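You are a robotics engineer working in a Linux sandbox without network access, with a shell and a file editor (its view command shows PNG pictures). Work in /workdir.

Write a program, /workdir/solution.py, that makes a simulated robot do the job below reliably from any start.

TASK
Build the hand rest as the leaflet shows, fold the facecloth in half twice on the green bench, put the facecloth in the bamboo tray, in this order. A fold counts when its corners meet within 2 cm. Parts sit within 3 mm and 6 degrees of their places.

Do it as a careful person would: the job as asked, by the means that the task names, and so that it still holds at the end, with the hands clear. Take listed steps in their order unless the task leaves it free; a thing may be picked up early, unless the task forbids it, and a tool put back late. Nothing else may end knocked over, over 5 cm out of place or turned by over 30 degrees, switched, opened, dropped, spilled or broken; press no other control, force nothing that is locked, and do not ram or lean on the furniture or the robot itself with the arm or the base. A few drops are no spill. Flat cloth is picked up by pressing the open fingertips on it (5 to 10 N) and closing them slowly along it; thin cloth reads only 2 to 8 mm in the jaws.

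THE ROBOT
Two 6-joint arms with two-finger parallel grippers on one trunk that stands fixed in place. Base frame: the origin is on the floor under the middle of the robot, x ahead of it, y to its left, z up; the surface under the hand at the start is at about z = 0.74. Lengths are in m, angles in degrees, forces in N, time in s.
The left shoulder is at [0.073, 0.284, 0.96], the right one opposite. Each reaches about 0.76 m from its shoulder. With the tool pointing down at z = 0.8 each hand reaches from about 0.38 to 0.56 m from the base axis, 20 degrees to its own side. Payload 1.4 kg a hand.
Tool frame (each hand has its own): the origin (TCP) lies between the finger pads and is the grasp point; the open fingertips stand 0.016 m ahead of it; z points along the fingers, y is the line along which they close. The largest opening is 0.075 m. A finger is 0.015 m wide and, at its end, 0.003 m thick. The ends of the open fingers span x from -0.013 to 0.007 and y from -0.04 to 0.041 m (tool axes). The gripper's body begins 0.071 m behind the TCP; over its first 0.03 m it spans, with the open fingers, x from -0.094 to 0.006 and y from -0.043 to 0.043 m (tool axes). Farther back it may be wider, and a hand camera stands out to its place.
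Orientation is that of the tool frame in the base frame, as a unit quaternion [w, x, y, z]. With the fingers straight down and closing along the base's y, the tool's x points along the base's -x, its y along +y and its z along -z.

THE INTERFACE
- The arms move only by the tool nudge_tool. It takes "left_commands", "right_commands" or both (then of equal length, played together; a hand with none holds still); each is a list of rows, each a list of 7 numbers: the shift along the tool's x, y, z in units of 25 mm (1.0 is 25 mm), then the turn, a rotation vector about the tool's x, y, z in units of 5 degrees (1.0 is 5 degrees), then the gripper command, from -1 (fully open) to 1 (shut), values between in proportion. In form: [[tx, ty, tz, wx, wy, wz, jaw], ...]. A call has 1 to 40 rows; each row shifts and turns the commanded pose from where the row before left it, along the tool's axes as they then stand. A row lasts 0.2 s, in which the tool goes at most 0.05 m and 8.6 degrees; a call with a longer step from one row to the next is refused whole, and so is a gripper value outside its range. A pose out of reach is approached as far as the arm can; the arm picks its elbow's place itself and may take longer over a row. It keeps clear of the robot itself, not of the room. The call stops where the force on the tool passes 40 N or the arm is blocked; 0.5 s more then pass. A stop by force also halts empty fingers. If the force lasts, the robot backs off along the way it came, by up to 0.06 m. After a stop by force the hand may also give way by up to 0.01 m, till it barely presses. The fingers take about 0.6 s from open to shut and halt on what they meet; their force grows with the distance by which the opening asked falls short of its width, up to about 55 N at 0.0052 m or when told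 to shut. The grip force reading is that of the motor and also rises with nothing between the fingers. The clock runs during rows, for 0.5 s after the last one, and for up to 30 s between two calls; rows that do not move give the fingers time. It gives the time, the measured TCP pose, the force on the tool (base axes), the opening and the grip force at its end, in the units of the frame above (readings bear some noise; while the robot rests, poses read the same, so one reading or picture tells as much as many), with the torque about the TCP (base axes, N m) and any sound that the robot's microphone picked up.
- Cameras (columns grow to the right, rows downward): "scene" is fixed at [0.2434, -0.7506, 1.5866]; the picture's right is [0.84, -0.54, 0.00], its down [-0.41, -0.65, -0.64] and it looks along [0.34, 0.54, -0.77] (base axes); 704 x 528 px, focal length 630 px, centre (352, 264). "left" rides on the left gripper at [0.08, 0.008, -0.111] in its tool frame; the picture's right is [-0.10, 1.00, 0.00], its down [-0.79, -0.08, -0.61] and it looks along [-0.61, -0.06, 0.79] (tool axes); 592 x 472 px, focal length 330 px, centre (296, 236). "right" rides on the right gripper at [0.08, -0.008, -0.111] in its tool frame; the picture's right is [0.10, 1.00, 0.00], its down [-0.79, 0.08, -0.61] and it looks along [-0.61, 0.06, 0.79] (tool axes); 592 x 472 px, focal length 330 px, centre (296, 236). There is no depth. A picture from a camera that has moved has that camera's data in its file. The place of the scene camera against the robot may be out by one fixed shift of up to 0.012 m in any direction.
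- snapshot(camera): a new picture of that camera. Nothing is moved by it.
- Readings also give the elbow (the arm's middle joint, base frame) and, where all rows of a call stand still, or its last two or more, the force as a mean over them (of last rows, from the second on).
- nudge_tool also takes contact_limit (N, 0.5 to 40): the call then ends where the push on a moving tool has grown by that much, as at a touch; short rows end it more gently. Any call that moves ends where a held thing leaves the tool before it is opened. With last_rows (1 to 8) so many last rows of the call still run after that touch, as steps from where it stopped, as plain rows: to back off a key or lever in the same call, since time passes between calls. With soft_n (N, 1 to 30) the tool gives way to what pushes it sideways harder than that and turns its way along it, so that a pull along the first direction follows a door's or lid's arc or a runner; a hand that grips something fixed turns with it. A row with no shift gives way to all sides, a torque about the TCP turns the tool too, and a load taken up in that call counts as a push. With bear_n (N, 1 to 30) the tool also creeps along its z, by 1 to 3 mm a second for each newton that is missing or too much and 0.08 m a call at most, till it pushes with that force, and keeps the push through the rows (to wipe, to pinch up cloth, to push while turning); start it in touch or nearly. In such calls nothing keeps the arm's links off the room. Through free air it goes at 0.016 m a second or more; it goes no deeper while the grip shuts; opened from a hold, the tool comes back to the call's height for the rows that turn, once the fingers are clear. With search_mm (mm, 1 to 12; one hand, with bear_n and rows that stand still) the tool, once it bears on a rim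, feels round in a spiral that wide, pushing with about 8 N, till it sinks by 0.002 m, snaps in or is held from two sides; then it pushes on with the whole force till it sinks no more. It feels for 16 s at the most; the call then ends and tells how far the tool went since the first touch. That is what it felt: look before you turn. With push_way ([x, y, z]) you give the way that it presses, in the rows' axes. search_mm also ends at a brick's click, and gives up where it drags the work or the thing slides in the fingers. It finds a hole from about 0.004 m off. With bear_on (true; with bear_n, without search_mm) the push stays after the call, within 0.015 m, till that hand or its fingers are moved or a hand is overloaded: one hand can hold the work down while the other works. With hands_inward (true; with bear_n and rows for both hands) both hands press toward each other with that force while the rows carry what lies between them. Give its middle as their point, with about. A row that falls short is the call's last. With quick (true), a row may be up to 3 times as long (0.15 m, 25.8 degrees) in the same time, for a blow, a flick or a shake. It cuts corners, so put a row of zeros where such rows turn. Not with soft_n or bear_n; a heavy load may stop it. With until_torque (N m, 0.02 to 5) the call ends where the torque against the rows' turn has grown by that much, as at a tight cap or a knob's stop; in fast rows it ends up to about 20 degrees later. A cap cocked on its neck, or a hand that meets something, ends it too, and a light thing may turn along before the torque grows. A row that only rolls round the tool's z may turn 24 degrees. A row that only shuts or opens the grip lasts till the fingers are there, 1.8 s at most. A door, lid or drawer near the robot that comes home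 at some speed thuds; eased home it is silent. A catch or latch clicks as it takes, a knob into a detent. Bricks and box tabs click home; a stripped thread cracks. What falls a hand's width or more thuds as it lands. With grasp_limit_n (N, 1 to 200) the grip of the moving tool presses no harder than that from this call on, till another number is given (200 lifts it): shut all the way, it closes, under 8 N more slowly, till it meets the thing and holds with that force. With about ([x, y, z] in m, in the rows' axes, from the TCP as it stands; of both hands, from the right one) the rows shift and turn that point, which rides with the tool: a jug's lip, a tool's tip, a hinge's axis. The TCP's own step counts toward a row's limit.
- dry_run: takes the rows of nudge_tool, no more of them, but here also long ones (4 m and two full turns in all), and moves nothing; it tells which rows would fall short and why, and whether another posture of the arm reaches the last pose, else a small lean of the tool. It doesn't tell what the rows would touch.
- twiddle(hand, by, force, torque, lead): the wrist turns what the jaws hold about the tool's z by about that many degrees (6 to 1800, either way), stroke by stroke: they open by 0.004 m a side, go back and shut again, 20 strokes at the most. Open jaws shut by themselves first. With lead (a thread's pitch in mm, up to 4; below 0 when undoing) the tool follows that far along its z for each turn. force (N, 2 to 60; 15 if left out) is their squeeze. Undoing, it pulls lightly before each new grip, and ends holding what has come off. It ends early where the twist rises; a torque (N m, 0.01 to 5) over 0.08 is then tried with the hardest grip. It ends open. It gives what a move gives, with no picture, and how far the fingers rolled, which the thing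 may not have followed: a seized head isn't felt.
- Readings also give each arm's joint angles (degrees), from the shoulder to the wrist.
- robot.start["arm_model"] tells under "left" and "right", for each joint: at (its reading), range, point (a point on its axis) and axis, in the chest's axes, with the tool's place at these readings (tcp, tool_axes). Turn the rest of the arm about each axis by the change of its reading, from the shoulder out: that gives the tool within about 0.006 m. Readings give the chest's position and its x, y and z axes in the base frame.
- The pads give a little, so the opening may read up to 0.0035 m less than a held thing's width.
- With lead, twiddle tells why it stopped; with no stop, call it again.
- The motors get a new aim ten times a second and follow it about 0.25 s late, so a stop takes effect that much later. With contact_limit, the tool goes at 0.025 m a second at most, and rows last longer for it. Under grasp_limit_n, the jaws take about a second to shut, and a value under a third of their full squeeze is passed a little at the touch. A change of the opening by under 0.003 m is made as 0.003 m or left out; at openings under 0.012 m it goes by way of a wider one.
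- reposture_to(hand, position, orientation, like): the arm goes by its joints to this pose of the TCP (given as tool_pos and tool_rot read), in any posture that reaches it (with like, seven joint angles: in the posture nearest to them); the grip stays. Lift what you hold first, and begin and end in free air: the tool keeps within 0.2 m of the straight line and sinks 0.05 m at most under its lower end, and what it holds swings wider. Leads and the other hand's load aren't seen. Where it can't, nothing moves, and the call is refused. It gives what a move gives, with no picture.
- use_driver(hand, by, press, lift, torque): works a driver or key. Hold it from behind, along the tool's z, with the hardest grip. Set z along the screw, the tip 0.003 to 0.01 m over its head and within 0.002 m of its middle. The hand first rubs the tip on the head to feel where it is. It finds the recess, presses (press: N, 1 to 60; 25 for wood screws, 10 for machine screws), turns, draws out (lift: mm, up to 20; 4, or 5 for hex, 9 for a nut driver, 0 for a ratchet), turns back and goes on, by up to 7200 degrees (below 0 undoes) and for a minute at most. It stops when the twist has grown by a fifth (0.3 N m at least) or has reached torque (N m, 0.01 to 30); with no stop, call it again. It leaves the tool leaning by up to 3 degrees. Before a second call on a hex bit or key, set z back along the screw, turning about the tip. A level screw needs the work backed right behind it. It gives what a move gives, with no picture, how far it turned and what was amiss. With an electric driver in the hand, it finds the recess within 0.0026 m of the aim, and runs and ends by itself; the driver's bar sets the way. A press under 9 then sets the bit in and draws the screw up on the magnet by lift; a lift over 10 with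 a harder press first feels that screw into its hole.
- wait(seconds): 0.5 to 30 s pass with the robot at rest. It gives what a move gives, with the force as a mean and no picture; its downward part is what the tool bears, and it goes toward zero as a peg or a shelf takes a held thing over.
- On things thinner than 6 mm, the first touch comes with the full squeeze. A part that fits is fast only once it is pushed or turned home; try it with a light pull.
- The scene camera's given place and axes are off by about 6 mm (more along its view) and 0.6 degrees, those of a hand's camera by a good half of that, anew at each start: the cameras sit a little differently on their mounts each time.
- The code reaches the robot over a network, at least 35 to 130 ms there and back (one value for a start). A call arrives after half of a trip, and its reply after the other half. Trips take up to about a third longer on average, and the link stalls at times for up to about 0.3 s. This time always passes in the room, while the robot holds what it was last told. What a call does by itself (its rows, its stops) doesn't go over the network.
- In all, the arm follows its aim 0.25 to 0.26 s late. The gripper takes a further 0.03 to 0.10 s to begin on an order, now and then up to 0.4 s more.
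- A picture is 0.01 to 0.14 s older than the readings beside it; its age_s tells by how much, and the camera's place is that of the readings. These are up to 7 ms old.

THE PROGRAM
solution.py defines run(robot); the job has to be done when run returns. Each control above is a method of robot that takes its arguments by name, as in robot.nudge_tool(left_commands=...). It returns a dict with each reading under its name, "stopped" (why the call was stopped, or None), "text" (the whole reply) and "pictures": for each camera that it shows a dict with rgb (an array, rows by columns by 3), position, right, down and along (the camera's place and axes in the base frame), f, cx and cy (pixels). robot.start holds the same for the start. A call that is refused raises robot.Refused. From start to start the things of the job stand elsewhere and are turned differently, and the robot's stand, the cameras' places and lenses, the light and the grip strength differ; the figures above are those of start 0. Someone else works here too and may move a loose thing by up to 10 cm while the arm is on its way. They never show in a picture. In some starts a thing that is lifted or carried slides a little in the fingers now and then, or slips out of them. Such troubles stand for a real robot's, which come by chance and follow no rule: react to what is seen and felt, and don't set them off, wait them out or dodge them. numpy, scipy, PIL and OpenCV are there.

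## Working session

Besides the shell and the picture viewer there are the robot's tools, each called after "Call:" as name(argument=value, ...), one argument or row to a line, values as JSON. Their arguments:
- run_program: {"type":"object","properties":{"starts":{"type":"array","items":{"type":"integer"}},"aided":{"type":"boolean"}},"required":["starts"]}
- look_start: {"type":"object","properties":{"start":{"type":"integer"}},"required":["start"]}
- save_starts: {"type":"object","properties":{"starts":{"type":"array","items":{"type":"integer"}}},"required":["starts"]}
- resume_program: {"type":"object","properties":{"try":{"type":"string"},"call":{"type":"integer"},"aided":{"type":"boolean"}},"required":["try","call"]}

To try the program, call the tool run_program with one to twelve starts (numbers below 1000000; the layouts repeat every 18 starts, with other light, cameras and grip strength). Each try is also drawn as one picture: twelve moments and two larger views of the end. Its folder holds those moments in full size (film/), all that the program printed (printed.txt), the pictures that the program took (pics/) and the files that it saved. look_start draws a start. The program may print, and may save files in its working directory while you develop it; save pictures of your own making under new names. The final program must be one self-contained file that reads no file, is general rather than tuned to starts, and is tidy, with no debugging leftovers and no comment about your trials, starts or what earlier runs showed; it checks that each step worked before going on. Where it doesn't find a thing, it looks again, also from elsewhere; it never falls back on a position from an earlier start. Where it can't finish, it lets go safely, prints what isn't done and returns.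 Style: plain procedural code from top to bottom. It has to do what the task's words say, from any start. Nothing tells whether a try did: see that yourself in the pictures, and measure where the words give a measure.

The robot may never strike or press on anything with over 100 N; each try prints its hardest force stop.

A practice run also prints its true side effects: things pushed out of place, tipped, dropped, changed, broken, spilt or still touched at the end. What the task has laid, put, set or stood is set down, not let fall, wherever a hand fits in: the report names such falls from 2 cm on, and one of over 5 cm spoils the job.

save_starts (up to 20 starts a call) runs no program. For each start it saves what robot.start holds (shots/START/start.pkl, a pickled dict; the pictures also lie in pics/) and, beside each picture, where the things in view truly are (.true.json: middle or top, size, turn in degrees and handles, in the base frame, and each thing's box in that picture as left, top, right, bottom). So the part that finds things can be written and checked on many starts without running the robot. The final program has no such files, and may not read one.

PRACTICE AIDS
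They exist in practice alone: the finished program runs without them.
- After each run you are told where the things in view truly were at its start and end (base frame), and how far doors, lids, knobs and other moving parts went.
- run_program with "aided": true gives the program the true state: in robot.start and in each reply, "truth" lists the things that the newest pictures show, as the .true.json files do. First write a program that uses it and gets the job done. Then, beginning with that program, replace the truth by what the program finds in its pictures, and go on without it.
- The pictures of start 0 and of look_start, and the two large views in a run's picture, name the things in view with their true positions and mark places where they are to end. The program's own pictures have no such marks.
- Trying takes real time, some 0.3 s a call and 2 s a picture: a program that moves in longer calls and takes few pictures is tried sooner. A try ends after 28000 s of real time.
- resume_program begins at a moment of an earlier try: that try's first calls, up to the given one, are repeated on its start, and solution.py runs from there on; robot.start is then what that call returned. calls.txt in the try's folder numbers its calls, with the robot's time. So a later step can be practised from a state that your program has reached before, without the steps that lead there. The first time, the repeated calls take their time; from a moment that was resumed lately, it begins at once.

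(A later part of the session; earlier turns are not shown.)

```bash
cd /workdir; cat src/f_reach.py src/h_cloth.py
```

```text
# ---------------------------------------------------------------- moving among things

def box_points(low, high, step):
    grid = np.stack(np.meshgrid(*[np.linspace(a, b, int((b - a) / step) + 2) for a, b in zip(low, high)]), -1).reshape(-1, 3)
    return grid[(np.isclose(grid, low) | np.isclose(grid, high)).any(1)]


FINGER_POINTS = np.vstack([FINGER_OUT[:1], FINGER_IN[:2], walk(FINGER_OUT, 0.008)[0], walk(FINGER_IN, 0.008)[0]])
BODY_POINTS = np.vstack([box_points((-0.094, -0.055, -0.10), (0.008, 0.055, -0.071), 0.022),
                         box_points((-0.08, -0.036, -0.21), (-0.008, 0.036, -0.13), 0.04),
                         box_points((0.03, -0.025, -0.135), (0.10, 0.025, -0.095), 0.03)])


def gripper_points(width):
    finger = FINGER_POINTS + [0, width / 2, 0]
    return np.vstack([finger, finger * [1, -1, 1], BODY_POINTS])


OPEN_GRIPPER = gripper_points(MAX_OPENING)


def slack(hand, T):
    """Degrees left to the nearest joint stop; a nearly straight arm and the robot's own stand count as stops."""
    arm, (q, stretch), points = S["arm"][hand], joints(hand, T), apply(T, OPEN_GRIPPER)
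    q = q - np.degrees(S["x"][ARM[hand]][JOINTS]) * [arm["sign"], 1, 1, 1, arm["sign"], arm["sign"]]
    stand = np.maximum(np.maximum(points[:, 0] - 0.167, points[:, 2] - 0.877), np.abs(points[:, 1]) - 0.425).min()
    column = np.linalg.norm(points[:, :2] - arm["base"][:2], axis=1).min() - 0.078
    elbow = 150 + 16 * ramp(T[2, 3], 0.9, 0.84) - q[2]
    return min((q - arm["range"][:, 0]).min(), (arm["range"][:, 1] - q).min(), elbow, 1000 * min(stretch - 0.008, stand, column))


def within_reach(hand, T):
    """T, with the tool leaning outward as little as the arm needs to get there."""
    axis = way(heading_of(T[:3, 3] - S["arm"][hand]["base"]) - 90)
    options = [frame(turn(axis, lean) @ T[:3, :3], T[:3, 3]) for lean in range(0, 43, 3)]
    return max(options, key=lambda P: min(slack(hand, P), 3.0))


def rest_box():
    """The room that the finished hand rest takes up."""
    return tray() @ frame(np.eye(3), REST_BOX[0]), REST_BOX[1]


def obstacles(but=None):
    if not S["bamboo"]:
        return []
    parts = [rest_box()] if len(S["built"]) == len(SEATS) else part_boxes(but)
    return parts + [(tray() @ frame(np.eye(3), middle), size) for middle, size in TRAY_BOXES]


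def gap_to(points, B, size):
    gap = np.abs((points - B[:3, 3]) @ B[:3, :3]) - np.array(size) / 2
    return (np.linalg.norm(np.maximum(gap, 0), axis=1) + np.minimum(gap.max(1), 0)).min()


def clearance(points, boxes):
    """The least distance from these points to the boxes and the bench."""
    return min([points[:, 2].min() - BENCH_Z] + [gap_to(points, *box) for box in boxes])


def go(hand, *goals, **options):
    """Straight legs to true poses."""
    return move(hand, *[reading_for(hand, goal) for goal in goals], **options)


def travel(hand, goal, load=None, width=None, speed=0.2, but=None):
    """Rise as little as is needed to clear everything, swing over, and come down to goal."""
    boxes, points = obstacles(but), gripper_points(max(S["jaw"][hand], opening(hand), width or 0))
    if S["cloth"]:
        boxes.append((frame(np.eye(3), S["cloth"]["middle"]), (0.36, 0.36, 0.07)))
    points = points if load is None else np.vstack([points, load])
    for _ in range(3):
        start = here(hand)
        for height in np.arange(min(start[2, 3], goal[2, 3]), 1.2, 0.01):
            A, B = (within_reach(hand, shifted(T, UP * (height - T[2, 3]))) if height > T[2, 3] else T for T in (start, goal))
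            path = sweep(hand, A, B)
            checks = [blend(P, Q, s) for P, Q in zip([A] + path, path) for s in (0, 0.5, 1)]
            if all(clearance(apply(T, points), boxes) > 0.014 for T in checks):
                break
        A, B = reading_for(hand, A), reading_for(hand, B)
        if height > start[2, 3] and width and start[2, 3] < BENCH_Z + 0.06:
            move(hand, A, speed=speed)
        reply = move(hand, *[A][:int(height > start[2, 3])], *sweep(hand, A, B), speed=speed, width=width)
        if not (reply["short"] or reply["stopped"]) or np.linalg.norm(pose(hand)[:3, 3] - B[:3, 3]) < 0.02:
            return go(hand, goal, speed=speed) if height > goal[2, 3] else reply
    return reply


def correct(hand, goal):
    """Add what the soft arm still lacks of goal to its command."""
    miss = offset(pose(hand), reading_for(hand, goal))
    return move(hand, S["aim"][hand] @ nudge(miss), speed=0.06)


def settle(hand, goal, within=0.0012, tries=3):
    for _ in range(tries):
        miss = offset(here(hand), goal)
        if np.linalg.norm(miss[:3]) + 0.04 * np.linalg.norm(miss[3:]) < within or correct(hand, goal)["stopped"]:
            break


def ease_off(hand):
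    """Take the push off what the hand bears on: a stop on touch sets its command to where it is."""
    for _ in range(3):
        if move(hand, shifted(S["aim"][hand], -0.008 * UP), speed=0.02, contact_limit=0.5)["stopped"]:
            break


def rise(hand, height, speed=0.08):
    """Lift straight up by at least about this much."""
    top = pose(hand)[2, 3] + height
    for _ in range(4):
        if pose(hand)[2, 3] < top - 0.006:
            reply = move(hand, shifted(S["aim"][hand], (top - pose(hand)[2, 3]) * UP), speed=speed)
            if reply["stopped"] or reply["short"]:
                break


def vantage(hand, target, distance, swing=0.0):
    """A pose from which the hand's camera sees target above the fingers, or as near to one as the arm gets."""
    base, options = S["arm"][hand]["base"], []
    for more in np.arange(0, 0.3, 0.03):
        for pitch in range(-20, 45, 5):
            T = down_pose([0, 0, 0], heading_of(target - base) + swing, pitch)
            T = shifted(T, target - apply(T @ S["mount"][hand], (distance + more) * unit([0, -0.27, 1])))
            room = min(slack(hand, T) - 8, 500 * (np.linalg.norm((T[:3, 3] - base)[:2]) - 0.16), 500 * (T[0, 3] - 0.16))
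            options.append((abs(pitch) + 300 * more - 20 * min(room, 0), T))
    return min(options, key=lambda option: option[0])[1]


def parking(hand):
    base = S["arm"][hand]["base"]
    heading = 45 * np.sign(base[1])
    return down_pose(base * [1, 1, 0] + 0.24 * way(heading) + 0.97 * UP, heading)


def park(hand):
    if np.linalg.norm(here(hand)[:3, 3] - parking(hand)[:3, 3]) > 0.04:
        travel(hand, parking(hand), width=MAX_OPENING, speed=0.25)


def other(hand):
    return HANDS[1 - HANDS.index(hand)]


# ---------------------------------------------------------------- seeing the cloth and the free bench

CLOTH_Z = BENCH_Z + 0.004
MAP_LOW, MAP_HIGH, MAP_STEP = np.array([-0.05, -0.55]), np.array([0.95, 0.95]), 0.0025
UNSEEN, OTHER, GREEN, PINK = range(4)


def colours(view):
    """Each pixel's class: the bench's green, the cloth's pink or something else."""
    red, yellow, _ = np.moveaxis(tints(view["smooth"]), -1, 0)
    green = (red < -0.05) & (yellow - red > 0.21)
    pink = (red > 0.14) & (red - 1.6 * yellow > 0.14)
    classes = np.select([pink, green], [PINK, GREEN], OTHER).astype(np.uint8)
    paint_boxes(classes, view, part_boxes(), OTHER)
    return classes * view["free"]


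def chart(view, z=CLOTH_Z):
    """The picture's classes laid out on the bench."""
    _, pixels, seen = top_view(view, z, MAP_LOW, MAP_HIGH, MAP_STEP)
    return sample(colours(view), pixels, nearest=True) * seen


def cells(points):
    """The chart's column and row for places on the bench."""
    return ((np.asarray(points)[..., :2] - MAP_LOW) / MAP_STEP)[..., ::-1]


def places(columns_rows, z=CLOTH_Z):
    xy = MAP_LOW + MAP_STEP * np.asarray(columns_rows, float)[..., ::-1]
    return np.concatenate([xy, np.full_like(xy[..., :1], z)], -1)


def disc(radius):
    return cv2.getStructuringElement(cv2.MORPH_ELLIPSE, (2 * int(round(radius / MAP_STEP)) + 1,) * 2)


def cloth_in(classes):
    """The cloth in a chart: its cells, outline, area and middle, and the places where it runs out of sight."""
    pink = cv2.morphologyEx((classes == PINK).astype(np.uint8), cv2.MORPH_CLOSE, disc(0.0025))
    contours = cv2.findContours(pink, cv2.RETR_EXTERNAL, cv2.CHAIN_APPROX_NONE)[0]
    contour = max(contours, key=cv2.contourArea, default=None)
    if contour is None or cv2.contourArea(contour) * MAP_STEP ** 2 < 0.003:
        return None
    mask = cv2.drawContours(np.zeros_like(pink), [contour], 0, 1, -1)
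    outline = places(contour[:, 0])
    hidden = sample(cv2.dilate((classes == UNSEEN).astype(np.uint8), disc(0.005)), contour[:, 0], nearest=True) > 0
    return dict(mask=mask, outline=outline, area=mask.sum() * MAP_STEP ** 2, hidden=outline[hidden],
                middle=places(np.argwhere(mask).mean(0)[::-1]))


def lookout(hand, target, avoid=None):
    """A high pose from which the camera sees the bench round target as steeply and as freely as may be."""
    base, options = S["arm"][hand]["base"], []
    for swing in range(-90, 91, 30):
        for pitch in range(-30, 31, 10):
            for roll in range(-30, 31, 10):
                R = down_pose([0, 0, 0], heading_of(target - base) + swing, pitch, roll)
                ray = apply(R @ S["mount"][hand], unit([0, -0.27, 1])) - (R @ S["mount"][hand])[:3, 3]
                for distance in (0.55, 0.48):
                    T = shifted(R, target - distance * ray - (R @ S["mount"][hand])[:3, 3])
                    cost = np.degrees(np.arccos(-ray[2])) + 150 * (0.55 - distance) + 0.05 * abs(swing)
                    cost += 20 * max(0, 6 - slack(hand, T)) + 500 * max(0, 0.2 - T[0, 3])
                    if avoid is not None:
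                        cost += max(0, 60 - np.degrees(np.linalg.norm(offset(avoid, T)[3:])))
                    options.append((cost, T))
    return min(options, key=lambda option: option[0])[1]


def meet_tray(hand):
    """Calibrate the second hand on the tray, as far as it gets a good view of it."""
    for T in (vantage(hand, tray()[:3, 3], 0.40), lookout(hand, tray()[:3, 3]), vantage(hand, tray()[:3, 3], 0.46, 25)):
        travel(hand, T, width=MAX_OPENING, speed=0.25)
        view = look(hand)
        fit = see_tray(view, part_boxes(), need=0.8, tries=80)
        log('meet', hand, round(fit['share'], 2), fit['count'])  #dev
        note_bench(chart(view))
        if fit["good"]:
            return note_bamboo(view)


def nearest_hand(p):
    return min(HANDS, key=lambda hand: np.linalg.norm(p - S["arm"][hand]["base"]))


def survey(target=None):
    """Look from above, and elsewhere if need be, till the whole cloth is seen; gives the cloth."""
    spots = [np.array([x, y, CLOTH_Z]) for x, y in ((0.45, 0.2), (0.3, 0.55), (0.45, -0.15), (0.6, 0.45), (0.3, -0.5))]
    classes, T, cloth, hand = None, None, None, None
    for _ in range(7):
        if target is None:
            guess = cloth_in(chart(view_of(S["robot"].snapshot(camera="scene")["pictures"]["scene"]))) if len(spots) == 5 else None
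            spots = [guess["middle"]] * bool(guess) + spots if guess else spots
            target, classes = spots.pop(0), None
        if classes is None and (hand is None or hand != nearest_hand(target)):
            hand = nearest_hand(target)
            park(other(hand))
        T = lookout(hand, target, T)
        travel(hand, T, width=MAX_OPENING, speed=0.25)
        view = look(hand)
        see_tray(view, part_boxes(), need=0.8)
        new = chart(view)
        note_bench(new)
        cloth = cloth_in(new)
        classes = new if classes is None or (cloth and not len(cloth["hidden"])) else np.where(classes == UNSEEN, new, classes)
        cloth = cloth_in(classes)
        log('  survey', hand, cloth and (round(float(cloth['area']), 4), len(cloth['hidden']), cloth['middle'][:2]))  #dev
        if cloth and len(cloth["hidden"]) < 4:
            break
        target = cloth and (cloth["middle"] + cloth["hidden"].mean(0)) / 2
    if not cloth:
        raise Unfinished("the facecloth was not found")
    S["cloth"] = cloth
    return cloth


def note_bench(classes):
    """Add a chart to what is known of the bench, and find what stands on it besides the tray."""
    S["bench"] = np.maximum(S["bench"], np.minimum(classes, GREEN))
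    free = cv2.morphologyEx((S["bench"] == GREEN).astype(np.uint8), cv2.MORPH_CLOSE, disc(0.008))
    S["free"] = cv2.morphologyEx(free, cv2.MORPH_OPEN, disc(0.012))
    rest = np.zeros_like(free)
    if S["free"].any():
        cv2.fillConvexPoly(rest, cv2.convexHull(cv2.findNonZero(S["free"])), 1)
    S["free"] = cv2.morphologyEx(S["free"] | rest & (S["bench"] == UNSEEN), cv2.MORPH_CLOSE, disc(0.008))
    corners = apply(tray(), ring(np.add(TRAY_SIZE[:2], 0.09), 0.02, 0)[0])
    cv2.fillConvexPoly(rest, np.round(cells(corners)).astype(np.int32), 0)
    rest[:int(cells([0.3, 0])[1])] = 0
    rest = cv2.morphologyEx(rest * (S["bench"] == OTHER) * (1 - free), cv2.MORPH_OPEN, disc(0.015))
    S["distance"] = cv2.distanceTransform(1 - rest, cv2.DIST_L2, 3) * MAP_STEP


def corners_of(cloth, arm=0.03):
    """The outline's corners in turn: place, inward direction, angle and index on the outline."""
    outline = walk(np.vstack([cloth["outline"], cloth["outline"][:1]]), 0.002)[0]
    outline = ndimage.gaussian_filter1d(outline, 1.0, axis=0, mode="wrap")
    if np.cross(outline, np.roll(outline, -1, 0))[:, 2].sum() < 0:
        outline = outline[::-1]
    n = int(arm / 0.002)
    ahead, back = np.roll(outline, -n, 0) - outline, np.roll(outline, n, 0) - outline
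    angles = np.degrees(np.arctan2(np.cross(ahead, back)[:, 2], (ahead * back).sum(1))) % 360
    peaks = np.flatnonzero((angles == ndimage.minimum_filter1d(angles, 2 * n, mode="wrap")) & (angles < 150))
    return outline, [dict(p=outline[k], inward=unit(unit(ahead[k]) + unit(back[k])), angle=angles[k], index=k) for k in peaks]


def sharp_corner(view, p):
    """The square corner of the cloth near p in this picture, where its two straight edges meet; None if there is none."""
    cloth = cloth_in(chart(view))
    if not cloth:
        return None
    outline, corners = corners_of(cloth)
    seen = np.linalg.norm(outline[:, None] - np.vstack([cloth["hidden"], [9, 9, 9]]), axis=2).min(1) > 0.004
    for corner in sorted(corners, key=lambda c: np.linalg.norm(c["p"] - p)):
        lines = []
        for sign in (1, -1):
            k = (corner["index"] + sign * np.arange(5, 35)) % len(outline)
            arc = outline[k[np.cumprod(seen[k]) > 0]]
            if len(arc) >= 8:
                along = np.linalg.svd(arc - arc.mean(0))[2][0]
                lines.append((arc.mean(0), along * np.sign(along @ (arc[-1] - arc[0]))))
        if len(lines) == 2 and abs(lines[0][1] @ lines[1][1]) < 0.6 and np.linalg.norm(corner["p"] - p) < 0.05:
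            (a, u), (b, v) = lines
            s = np.linalg.solve(np.column_stack([u, -v])[:2], (b - a)[:2])[0]
            return dict(corner, p=a + s * u, inward=unit(u + v))
    return None
```

```bash
cd /workdir; cat src/z_dev.py; ls exp runs | tr '\n' ' '; echo; cat exp/f2.py; sed -n '/^def prepare/,$p' runs/*034*/*/solution.py 2>/dev/null | head -60; ls runs | tail -30
```

```text
# ---------------------------------------------------------------- dev only
import pickle, time, os
np.set_printoptions(precision=4, suppress=True, linewidth=200)
NAME = {'leg': 'brass leg', 'bridge': 'walnut bridge', 'cushion': 'wrist cushion'}

def truth(name, key='centre'):
    return [t for t in S.get('truth') or [] if t['name'] == NAME.get(name, name) and key in t]

def tframe(t): return frame(turn(UP, t['yaw']), t['centre'])

def log(*a):
    with open('log.txt', 'a') as f: print(f"[{S['now']['t']:6.1f}]", *a, file=f)

def slim(r): return {k: v for k, v in r.items() if k not in ('pictures', 'truth', 'arm_model')}

class Spy:
    def __init__(self, robot):
        self.r = robot; self.Refused = robot.Refused; self.start = robot.start; self.n = 0
        if 'arm_model' not in self.start:
            self.start = dict(self.start, arm_model=pickle.load(open('/workdir/shots/0/start.pkl', 'rb'))['arm_model'])
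    def snapshot(self, camera):
        r = self.r.snapshot(camera=camera); self.n += 1
        if 'truth' in r: S['truth'] = r['truth']
        import inspect as _inspect
        tag = S.pop('tag', None) or [f.function for f in _inspect.stack(0)[1:] if f.function not in ('look', 'snap', '<listcomp>', '<dictcomp>')][0]
        keep = {k: S[k] for k in S if k not in ('robot', 'now', 'truth', 'arm', 'views')}
        p = dict(r['pictures'][camera]); p['rgb'] = np.asarray(p['rgb'], np.uint8)
        pickle.dump(dict(pic=p, cam=camera, tag=tag, truth=r.get('truth'), now=slim(S['now']), S=keep), open(f'snap_{self.n:03d}_{camera}_{tag}.pkl', 'wb'))
        return r
    def __getattr__(self, name):
        def call(**kw):
            r = getattr(self.r, name)(**kw)
            with open('calls.pkl', 'ab') as f: pickle.dump(dict(name=name, kw=kw, reply=slim(r), aim=dict(S['aim'])), f)
            return r
        return call

def snap(cam, tag=''):
    S['tag'] = tag
    return S['robot'].snapshot(camera=cam)['pictures'][cam]

def dev_begin(robot):
    spy = Spy(robot); begin(spy); S['truth'] = robot.start.get('truth')

def show(tag, hand):
    r = S['now']
    D = inverse(S['aim'][hand]) @ pose(hand)
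    log(f"{tag:10s} {hand[0]} p={here(hand)[:3,3] if 'x' in S else pose(hand)[:3,3]} err={((pose(hand)[:3,3]-S['aim'][hand][:3,3])*1000).round(1)} rot={np.degrees(rotvec(D[:3,:3])).round(1)} F={r[hand+'_contact_force']} open={r[hand+'_opening']} ff={r[hand+'_finger_force']} stop={r['stopped']}")

def mm(x): return (np.array(x) * [1000, 1000, 1000, 57.3, 57.3, 57.3][:len(x)]).round(1)

def in_tray(kind):
    t = truth('bamboo tray')
    if not t: return []
    T = tframe(t[0])
    return [(mm(apply(inverse(T), p['centre'])).tolist(), round(wrap(p['yaw'] - t[0]['yaw'], 180)), p.get('tilt')) for p in truth(kind)]

def off_truth(kind, T):
    t = truth('bamboo tray')
    if not t or not truth(kind): return ''
    mine = apply(inverse(tray()), T[:3, 3])
    return 'err ' + str(mm(min((mine - apply(inverse(tframe(t[0])), p['centre']) for p in truth(kind)), key=np.linalg.norm)))

def cloth():
    t = truth('facecloth')
    return t[0] if t else None

def cshow(tag, cam='scene'):
    if not S.get('truth'): return
    snap(cam, tag); c = cloth()
    if c:
        C = np.array(c['own_corners'])
        log('TRUTH', tag, 'open', c.get('lies_open'), 'top', c.get('top_z'), (C * 1000).round().astype(int).tolist(), 'sides', (np.linalg.norm(C - np.roll(C, -1, 0), axis=1) * 1000).round().astype(int).tolist(), {k: v for k, v in c.items() if k not in ('name', 'box', 'corners', 'centre', 'top_z', 'own_corners', 'lies_open')} or '')
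    return c

def prepare(robot):
    dev_begin(robot); start_filter(S['robot'].start)
    S.update(loose=[], built={}, bamboo={}, bench=0, cloth=None)
    view = find_tray(S['robot'].start); note_parts(view); first = view['hand']
    note_bench(chart(view))
    park(first)
    meet_tray(other(first))
    return first

def log_cut(reply):
    import re
    why = re.findall(r'\(row \d+: ([^)]*)\)', reply['text'])[:1] or str(reply['stopped'])[:90]
    if 'force on the tool changed' not in str(why) and S.get('cut') != str(why)[:25] + str(int(reply['t'] / 8)):
        S['cut'] = str(why)[:25] + str(int(reply['t'] / 8)); log('  cut short:', why)

def revive(robot, folder, t=None):
    import glob
    dev_begin(robot)
    rs = [pickle.load(open(f, 'rb')) for f in sorted(glob.glob('/workdir/runs/' + folder + '/snap_*'))]
    r = [r for r in rs if r['now']['t'] <= S['now']['t'] + 0.3][-1]
    S.update(r['S']); S['truth'] = r['truth']

def vlog(*a):
    if S.get('verbose'): log(*a)

def next_params():
    L = open('/workdir/exp/queue.txt').read().splitlines()
    open('/workdir/exp/queue.txt', 'w').write('\n'.join(L[1:]))
    P = eval('dict(' + L[0] + ')'); revive(P.pop('robot', None) or S['pending'], P['src']); log('PARAMS', L[0])
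    return P

def box_log(c):
    log('BOX', mm(np.linalg.norm(box_of(c) - np.roll(box_of(c), 1, 0), axis=1)[:2]), round(c['area'], 4))
exp: agg15.py ba.py c1.py c2.py calib.py calib2.py col.py common.py dims.py dims2.py e1.py e10.py e11.py e12.py e13.py e14.py e15.py e16.py e17.py e18.py e19.py e2.py e20.py e21.py e22.py e23.py e3.py e4.py e5.py e6.py e7.py e8.py e9.py f1.py f10.py f2.py f3.py f4.py f5.py f6.py f7.py f8.py f9.py finger.py k30.py k31.py k32.py k33.py k34.py k35.py k36.py k37.py k38.py k39.py k40.py k41.py k42.py k43.py k44.py k45.py k46.py k47.py l1.sh l2.sh lay.py layout0.pkl layout1.pkl layout10.pkl layout11.pkl layout12.pkl layout13.pkl layout14.pkl layout15.pkl layout16.pkl layout17.pkl layout2.pkl layout3.pkl layout4.pkl layout5.pkl layout6.pkl layout7.pkl layout8.pkl layout9.pkl lens.py none.py p1.py p2.py queue.txt r1.py states.pkl t1.py t10.py t11.py t12.py t13.py t14.py t15.py t16.py t17.py t18.py t19.py t2.py t3.py t4.py t5.py t6.py t7.py t8.py t9.py trayfits.pkl undefined.py v1.py v10.py v11.py v12.py v13.py v14.py v15.py v16.py v17.py v2.py v3.py v4.py v5.py v6.py v7.py v8.py v9.py  runs: 002_start0 003_start0 003_start13 003_start4 003_start7 004_start14 005_start10 005_start14 006_start1 006_start10 006_start13 006_start16 006_start5 006_start8 007_start0 007_start10 007_start7 008_start1 008_start12 008_start13 008_start14 008_start15 008_start16 008_start17 008_start2 008_start3 008_start5 008_start6 008_start8 009_start18 009_start19 009_start20 009_start22 009_start23 009_start24 009_start25 009_start27 009_start28 009_start29 009_start30 009_start33 010_start5 011_start17 011_start18 011_start19 011_start22 011_start23 011_start24 011_start25 011_start27 011_start28 011_start29 011_start30 011_start33 012_start0 012_start11 012_start12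 012_start13 012_start15 012_start17 013_start0 013_start11 013_start12 013_start13 013_start15 013_start5 014_start11 015_start1 015_start13 015_start14 015_start3 015_start4 015_start6 015_start7 015_start9 016_start10 016_start13 016_start16 016_start3 016_start4 016_start6 017_start10 017_start13 017_start16 017_start3 017_start4 017_start6 018_start1 018_start10 018_start3 018_start4 018_start6 019_start11 019_start13 019_start3 019_start4 019_start6 020_start3 021_start3 022_start3 023_start3 024_start3 025_start3 026_start0 026_start13 026_start14 026_start15 026_start16 026_start2 026_start3 026_start5 026_start6 026_start7 026_start8 026_start9 027_start0 028_start0 029_start0 030_start0 031_start0 031_start1 031_start13 031_start15 031_start2 031_start3 031_start4 031_start5 031_start6 031_start7 031_start8 031_start9 032_start0 032_start12 032_start14 032_start16 032_start19 032_start2 032_start22 032_start23 032_start29 032_start3 032_start33 032_start8 033_start19 034_start0 034_start12 034_start14 034_start16 034_start19 034_start2 034_start22 034_start23 034_start29 034_start3 034_start33 034_start8 035_start36 035_start37 035_start38 035_start39 035_start40 035_start41 035_start44 035_start47 035_start48 035_start50 035_start51 035_start52 
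# corner offsets at each TRUTH line from the first fold on: f2.py run starts
import re,sys,ast,numpy as np,itertools
for s in sys.argv[2].split(','):
    txt=open(f'/workdir/runs/{sys.argv[1]}_start{s}/log.txt').read()
    k=txt.find('] strip')
    if k<0: print(s,'no fold'); continue
    L=[(m.group(1),np.array(ast.literal_eval(m.group(2)),float)) for m in re.finditer(r'TRUTH (\w+) open \S+ top \S+ (\[\[.*?\]\])',txt[k:])]
    out=[]; o=None; f=lambda v:'(%d,%d,%d)'%tuple(v)
    for tag,C in L:
        if tag=='opened': continue
        D=np.linalg.norm(C[:,None,:2]-C[:,:2],axis=2)
        if tag=='state': o=None; out.append('|'); continue
        if o is None and tag=='hang':
            near=np.argsort(C[:,0]); n=sorted(near[:2],key=lambda i:C[i,2]); fa=sorted(near[2:],key=lambda i:C[i,2]); o=[n[0],n[1],fa[0],fa[1]]; R=None
            out.append('hang z %d %d'%(C[o[0],2]-740,C[o[2],2]-740)); continue
        if o is None: continue
        C=C[o]
        if R is None:
            a=C[2]-C[0]; a[2]=0; w=np.linalg.norm(a); a/=w; R=np.array([a,np.cross([0,0,1],a),[0,0,1]]); out.append('w%d yaw%d z%d,%d'%(w,np.degrees(np.arctan2(a[1],a[0])),C[0,2]-743,C[2,2]-743)); continue
        C=C@R.T
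        if D.max()>230:
            if tag!='over': out.append(tag[:4]+' N'+f(C[1]-C[0])+' F'+f(C[3]-C[2]))
        elif tag in ('laid','touch','hang') and out[-1][:4] not in ('pinc','hang','touc') or D.max()>60 and tag=='laid': out.append('laid N'+f(C[1]-C[0])+' F'+f(C[3]-C[2]))
        elif tag not in ('touch',): out.append(tag[:4]+' '+(f(C[3]-C[2])+f(C[1]-C[2])+f(C[0]-C[2]) if tag in('folded','over') or '-v' in sys.argv else '')+' [%d]'%D.max())
    print(s,'; '.join(out))
032_start23
032_start29
032_start3
032_start33
032_start8
033_start19
034_start0
034_start12
034_start14
034_start16
034_start19
034_start2
034_start22
034_start23
034_start29
034_start3
034_start33
034_start8
035_start36
035_start37
035_start38
035_start39
035_start40
035_start41
035_start44
035_start47
035_start48
035_start50
035_start51
035_start52
```

```bash
cd /workdir; tail -40 exp/k47.py; python3 exp/f2.py 034 0,2,3,8,12,14,16,19,22,23,29,33; cat runs/034_start0/log.txt | cut -c1-220 | tail -42
```

```text
exec(open('/workdir/dev.py').read())
import re
for run in sys.argv[1].split(','):
  for d in sorted(glob.glob(f'/workdir/runs/{run}_start*')):
    for c in calls(d):
        r=c['reply']; t=r['text']
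        if 'other arm' in t:
            S['now']=r; P={h:pose(h) for h in HANDS}
            m=re.search(r'[^.]*other arm[^.]*\.\d*[^.]*',t)
            print(d[-11:],round(r['t']),'apart',round(1000*apart(P)),*[(h[0],mm(tips(P[h])).round().tolist(),'z',P[h][:3,2].round(2).tolist(),'hd',round(heading_of(-P[h][:3,0])),np.round(r[h+'_joint angles']).astype(int).tolist()) for h in HANDS],m.group(0)[-110:])
0 hang z 20 36; w293 yaw4 z1,10; fold N(6,5,6) F(3,0,6); pinc N(-3,6,17) F(0,0,6); laid N(0,5,17) F(-1,0,6); over (-2,0,10)(-32,6,29)(-33,0,11) [33]; fold (-2,-1,6)(-4,8,22)(-25,-5,15) [26]; pinc  [23]; hang  [20]; laid  [17]; stow  [25]; pinc  [17]; hang  [17]; laid  [17]; stow  [27]; pinc  [19]; hang  [19]; laid  [19]; stow  [28]
2 hang z 43 40; w295 yaw3 z1,10; fold N(12,-10,19) F(6,3,6); fold N(3,-10,14) F(6,2,6)
3 hang z 24 31; w297 yaw8 z0,8; fold N(5,0,6) F(2,1,5); pinc N(-1,-2,13) F(2,1,6); laid N(0,-2,13) F(2,1,6); over (1,1,6)(-27,-3,39)(-28,0,25) [29]; fold (1,1,5)(4,-5,16)(-13,-14,16) [21]; stow  [21]; stow  [21]; stow  [21]
8 hang z 27 29; w294 yaw0 z2,7; fold N(11,4,6) F(7,4,5); pinc N(-2,1,13) F(5,2,5); laid N(0,1,13) F(5,2,5); over (4,0,7)(-24,1,33)(-24,0,20) [29]; fold (5,2,6)(9,7,27)(-11,-14,22) [30]; pinc  [22]; hang  [22]; laid  [26]; stow  [26]; pinc  [29]; hang  [29]; laid  [26]; stow  [28]; pinc  [20]; hang  [18]; laid  [21]; stow  [28]
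12 hang z 30 31; w293 yaw4 z8,0; fold N(11,-5,-1) F(7,1,11); pinc N(1,-5,6) F(8,2,12); laid N(2,-4,6) F(7,1,10); over (7,2,7)(-42,-29,27)(-43,-23,21) [59]; fold (7,3,8)(2,-16,8)(-24,-33,18) [48]; pinc  [44]; hang  [210]; laid N(123,4,5) F(-132,-16,16); stow  [153]; stow  [151]; pinc  [136]; hang  [141]; laid N(195,-38,93) F(-112,-10,-11); stow  [228]
14 hang z 40 30; w291 yaw3 z2,4; fold N(11,-7,18) F(2,0,17); fold N(2,-8,21) F(4,0,16)
16 hang z 41 38; w292 yaw-3 z4,9; fold N(13,-8,18) F(7,-2,9); fold N(4,-9,11) F(7,-2,8)
19 hang z 31 26; w296 yaw2 z0,1; fold N(4,0,6) F(5,0,11); pinc N(-3,-2,19) F(1,-1,7); laid N(0,-3,19) F(1,-1,7); over (1,-1,6)(-19,5,46)(-18,10,27) [23]; fold (2,0,6)(21,7,14)(-4,-4,18) [28]; pinc  [26]; hang  [25]; laid  [24]; stow  [26]; pinc  [21]; hang  [19]; laid  [20]; stow  [24]; stow  [23]
22 hang z 34 33; w294 yaw4 z2,9; fold N(2,-5,5) F(1,-3,7); pinc N(-1,-3,0) F(-1,-2,6); laid N(0,-3,1) F(-1,-3,7); over (0,-3,6)(-48,-15,14)(-47,-11,13) [50]; fold (0,-3,6)(-22,-19,24)(-31,-21,21) [38]; pinc  [36]; hang  [39]; laid  [31]; stow  [46]; pinc  [47]; hang  [138]; laid N(12,4,-4) F(2,-3,10); stow  [191]
23 hang z 18 67; w294 yaw9 z0,2; fold N(-2,3,7) F(-3,-23,16); pinc N(0,2,6) F(-9,-24,16); laid N(0,1,7) F(-13,-24,15); over (-4,-25,16)(-71,7,36)(-72,5,29) [75]; fold (-5,-25,19)(-41,0,15)(-62,0,21) [63]; stow  [63]; stow  [63]; stow  [63]
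29 hang z 38 28; w293 yaw6 z0,2; fold N(7,-6,18) F(5,0,6); fold N(-3,-6,12) F(-1,0,6)
33 hang z 27 53; w290 yaw10 z0,12; fold N(11,-6,5) F(0,-2,9); pinc N(-2,-10,7) F(0,-3,9); laid N(2,-9,14) F(0,-2,9); over (1,-1,8)(-72,-39,21)(-74,-29,8) [83]; fold (0,-2,8)(-40,-49,-2)(-59,-48,1) [76]; stow  [81]; stow  [81]; stow  [81]
[ 384.8] TRUTH folded open 0.28 top 0.786 [[584, 1, 753], [581, 11, 769], [561, -5, 762], [586, 3, 747]] sides [19, 27, 30, 7] 
[ 393.9]   survey left (0.025, 0, array([0.5014, 0.0409]))
[ 393.9] BOX [165.4 163.1] 0.025
[ 400.7] CYCLE 0 (0.0, 0.03)
[ 404.8]   seize right 42 [-3.6 29.4]
[ 415.9]   shut right [-5.7 16.   3.1] [-0.1, -2.8, 7.0] 0.007
[ 417.9] TRUTH pinched open 0.26 top 0.787 [[572, 25, 771], [575, 28, 779], [559, 11, 787], [572, 28, 763]] sides [9, 25, 32, 9] 
[ 417.9]   stow [2, 10, 20]
[ 423.7]   lifted 0.0062 False
[ 423.7] TRUTH hang open 0.14 top 1.005 [[295, 93, 983], [300, 99, 987], [286, 84, 1005], [294, 93, 974]] sides [9, 27, 33, 9] 
[ 429.3]   laid 0.0062 [-3.9  3.1  8.6]
[ 429.3] TRUTH laid open 0.25 top 0.801 [[455, -7, 777], [460, -1, 780], [447, -13, 801], [453, -9, 768]] sides [8, 27, 34, 9] 
[ 430.9] TRUTH opened open 0.27 top 0.771 [[471, -31, 753], [471, -29, 761], [452, -47, 762], [472, -32, 746]] sides [8, 26, 30, 7] 
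[ 432.9] TRUTH stowed open 0.27 top 0.772 [[471, -30, 754], [471, -29, 764], [452, -46, 762], [472, -31, 747]] sides [10, 26, 29, 7] 
[ 443.7]   survey left (0.0246, 0, array([ 0.3814, -0.0009]))
[ 443.7] BOX [165.9 157.1] 0.0246
[ 450.7] CYCLE 1 (0.0, 0.03)
[ 454.7]   seize right 12 [-9.3 22.1]
[ 464.1]   shut right [-13.6  14.6   2.2] [0.1, -2.7, 8.2] 0.0084
[ 465.9] TRUTH pinched open 0.25 top 0.785 [[452, -16, 775], [451, -13, 778], [439, -26, 784], [450, -16, 763]] sides [4, 19, 26, 12] 
[ 465.9]   stow [3, 10, 20]
[ 470.8]   lifted 0.0082 False
[ 470.8] TRUTH hang open 0.13 top 1.003 [[295, 90, 996], [294, 93, 999], [281, 81, 1003], [296, 88, 984]] sides [4, 18, 25, 12] 
[ 476.5]   laid 0.0082 [-6.7  4.   4. ]
[ 476.5] TRUTH laid open 0.24 top 0.79 [[460, 5, 782], [459, 8, 784], [446, -4, 790], [460, 2, 770]] sides [4, 19, 25, 12] 
[ 478.0] TRUTH opened open 0.27 top 0.778 [[485, -15, 768], [483, -11, 773], [470, -28, 778], [491, -19, 748]] sides [7, 22, 38, 21] 
[ 480.1] TRUTH stowed open 0.27 top 0.772 [[493, -18, 754], [490, -14, 764], [474, -36, 764], [491, -19, 747]] sides [11, 27, 29, 7] 
[ 491.0]   survey left (0.0246, 0, array([ 0.3983, -0.0014]))
[ 491.0] BOX [164.7 157.9] 0.0246
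[ 498.0] CYCLE 2 (0.0, 0.065)
[ 502.2]   seize right 22 [-12.1  26. ]
[ 511.4]   shut right [-13.3  11.7   1.5] [1.7, -1.7, 8.4] 0.0084
[ 513.2] TRUTH pinched open 0.25 top 0.786 [[475, -3, 773], [474, -1, 778], [463, -17, 786], [471, -4, 761]] sides [5, 21, 29, 13] 
[ 513.2]   stow [3, 11, 20]
[ 518.2]   lifted 0.008 False
[ 518.2] TRUTH hang open 0.13 top 1.008 [[292, 83, 994], [291, 86, 998], [277, 72, 1008], [289, 79, 983]] sides [5, 22, 29, 12] 
[ 523.9]   laid 0.0076 [-5.6  4.1  4.7]
[ 523.9] TRUTH laid open 0.25 top 0.793 [[468, 17, 778], [467, 21, 781], [454, 7, 792], [466, 12, 767]] sides [5, 22, 28, 12] 
[ 526.0] TRUTH opened open 0.28 top 0.773 [[493, 4, 754], [490, 8, 763], [483, -18, 769], [492, 1, 744]] sides [10, 28, 33, 10] 
[ 528.0] TRUTH stowed open 0.28 top 0.773 [[494, 4, 753], [492, 6, 763], [484, -21, 762], [492, 1, 745]] sides [10, 28, 29, 9] 
[ 539.2]   survey left (0.0248, 0, array([ 0.3964, -0.0048]))
[ 539.2] BOX [168. 159.] 0.0248
```

```bash
cd /workdir; ls -t exp | head -12; cat exp/v17.py; for f in $(ls -t exp | head -8); do if grep -q "0.3 \* left\|0.3\*left" exp/$f; then echo == $f; cat exp/$f; fi; done; cat dev.py; ls runs/034_start0 | head -80 | tr '\n' ' '
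```

```text
f10.py
k47.py
p1.py
c1.py
v17.py
k46.py
v16.py
f9.py
none.py
k45.py
k44.py
k43.py
# crops round the cloth from given snap files: v17.py half size file...
exec(open('/workdir/dev.py').read())
H=int(sys.argv[1]); Z=int(sys.argv[2]); ims=[]; labels=[]
for f in sys.argv[3:]:
    r=load(f); v=view_of(r['pic']); c=things(r,'facecloth'); im=v['rgb']
    if c and H:
        m=project(v,np.array([c[0]['centre']]))[0]; h=H if r['cam']!='scene' else 85
        im=cv2.resize(cv2.getRectSubPix(im,(2*h,2*h),tuple(map(float,m))),(Z,Z),interpolation=cv2.INTER_CUBIC)
    ims.append(im); labels.append(f.split('runs/')[-1].replace('snap_','').replace('.pkl',''))
sheet(ims,'/workdir/pics/a.png',int(os.environ.get('COLS',4)),float(os.environ.get('SC',1)),labels)
import glob, pickle, json, sys, os
src=''.join(open(f).read() for f in sorted(glob.glob('/workdir/src/[a-y]_*.py')))
exec(compile(src,'lib','exec'))
np.set_printoptions(precision=4, suppress=True, linewidth=200)
def load(f): return pickle.load(open(f,'rb'))
def start(s): return load(f'/workdir/shots/{s}/start.pkl')
class _R: pass
_r=_R(); _r.start=start(0); begin(_r); start_filter(_r.start)
def sheet(ims, path, cols=3, scale=1.0, labels=None):
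    h=max(i.shape[0] for i in ims); w=max(i.shape[1] for i in ims)
    rows=(len(ims)+cols-1)//cols
    M=np.zeros((rows*h,cols*w,3),np.uint8)
    for k,i in enumerate(ims):
        if i.ndim==2: i=np.dstack([i]*3)
        M[(k//cols)*h:(k//cols)*h+i.shape[0],(k%cols)*w:(k%cols)*w+i.shape[1]]=i
        if labels: cv2.putText(M,str(labels[k]),((k%cols)*w+4,(k//cols)*h+int(14/scale)),cv2.FONT_HERSHEY_SIMPLEX,0.45/scale,(255,255,0),max(1,int(1/scale)))
    if scale!=1: M=cv2.resize(M,None,fx=scale,fy=scale,interpolation=cv2.INTER_AREA if scale<1 else cv2.INTER_CUBIC)
    cv2.imwrite(path,M[...,::-1])
def tframe(t): return frame(turn(UP,t['yaw']), t['centre'])
def things(r,name): return [t for t in r['truth'] if t['name']==name and 'centre' in t]
def rview(r):
    S['now']=r['now']
    return view_of(r['pic']) if r['cam']=='scene' else hand_view(r['cam'],r['pic'])
def restart(s):
    st=start(s) if isinstance(s,int) else s
    _r.start=st; begin(_r); start_filter(st)
def draw(v, items, k=2, rows=None, mask=False):
    im=cv2.resize(v['rgb'],None,fx=k,fy=k,interpolation=cv2.INTER_CUBIC)
    if mask:
        cs,_=cv2.findContours(cv2.resize(v['free'],None,fx=k,fy=k,interpolation=cv2.INTER_NEAREST),cv2.RETR_LIST,cv2.CHAIN_APPROX_NONE); cv2.drawContours(im,cs,-1,(255,0,255),1)
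    for it in items:
        X,u,a,b=seen_edges(v,it[0],it[1],it[2] if len(it)>2 else [])
        for q in u: cv2.circle(im,tuple(np.round(((q+0.5)*k-0.5)*16).astype(int)),int(16*max(1,k/2)),it[3] if len(it)>3 else (0,60,255),-1,cv2.LINE_AA,4)
    return im[:int(rows*k)] if rows else im
NAME={'brass leg':'leg','walnut bridge':'bridge','wrist cushion':'cushion'}
def calls(d):
    out=[]
    with open(d+'/calls.pkl','rb') as f:
        try:
            while True: out.append(pickle.load(f))
        except EOFError: return out
def recall(f):
    """restore the program's state at a snapshot and give the view"""
    r=load(f); S['fingers seen']=dict(left=True,right=True); S.update(r['S']); S['truth']=r['truth']
    if isinstance(S.get('built'),list): S['built']=dict(enumerate(S['built']))
    return r,rview(r)
def log(*a): pass
def mm(x): return (np.array(x)*[1000,1000,1000,57.3,57.3,57.3][:len(x)]).round(1)
def in_tray(k): return []
def off_truth(*a): return ''
def show(*a): pass
S.update(loose=[],built={},bamboo={})
calls.pkl calls.txt film film.png log.txt pics printed.txt snap_001_right_locate_tray.pkl snap_002_left_meet_tray.pkl snap_003_left_meet_tray.pkl snap_004_scene_survey.pkl snap_005_left_survey.pkl snap_006_scene_state.pkl snap_007_left_survey.pkl snap_008_left_survey.pkl snap_009_scene_state.pkl snap_010_left_survey.pkl snap_011_left_survey.pkl snap_012_scene_state.pkl snap_013_left_survey.pkl snap_014_left_survey.pkl snap_015_left_survey.pkl snap_016_scene_state.pkl snap_017_left_hover.pkl snap_018_right_hover.pkl snap_019_scene_opened.pkl snap_020_right_survey.pkl snap_021_right_survey.pkl snap_022_scene_state.pkl snap_023_left_hover.pkl snap_024_right_hover.pkl snap_025_scene_opened.pkl snap_026_right_survey.pkl snap_027_right_survey.pkl snap_028_scene_state.pkl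 snap_029_left_hover.pkl snap_030_right_hover.pkl snap_031_scene_pinched.pkl snap_032_scene_hang.pkl snap_033_scene_laid.pkl snap_034_left_find_marks.pkl snap_035_right_find_marks.pkl snap_036_left_landing.pkl snap_037_right_find_marks.pkl snap_038_left_landing.pkl snap_039_right_find_marks.pkl snap_040_left_landing.pkl snap_041_scene_over.pkl snap_042_right_landing.pkl snap_043_scene_opened.pkl snap_044_scene_folded.pkl snap_045_left_survey.pkl snap_046_left_survey.pkl snap_047_right_hover.pkl snap_048_left_hover.pkl snap_049_scene_pinched.pkl snap_050_scene_laid.pkl snap_051_left_find_marks.pkl snap_052_right_find_marks.pkl snap_053_left_landing.pkl snap_054_right_find_marks.pkl snap_055_left_landing.pkl snap_056_right_find_marks.pkl snap_057_left_landing.pkl snap_058_scene_over.pkl snap_059_right_landing.pkl snap_060_scene_opened.pkl snap_061_scene_folded.pkl snap_062_left_survey.pkl snap_063_right_hover.pkl snap_064_scene_pinched.pkl snap_065_right_held.pkl snap_066_scene_hang.pkl snap_067_scene_laid.pkl snap_068_right_held.pkl snap_069_scene_opened.pkl snap_070_scene_stowed.pkl snap_071_left_survey.pkl snap_072_right_hover.pkl snap_073_scene_pinched.pkl 
```

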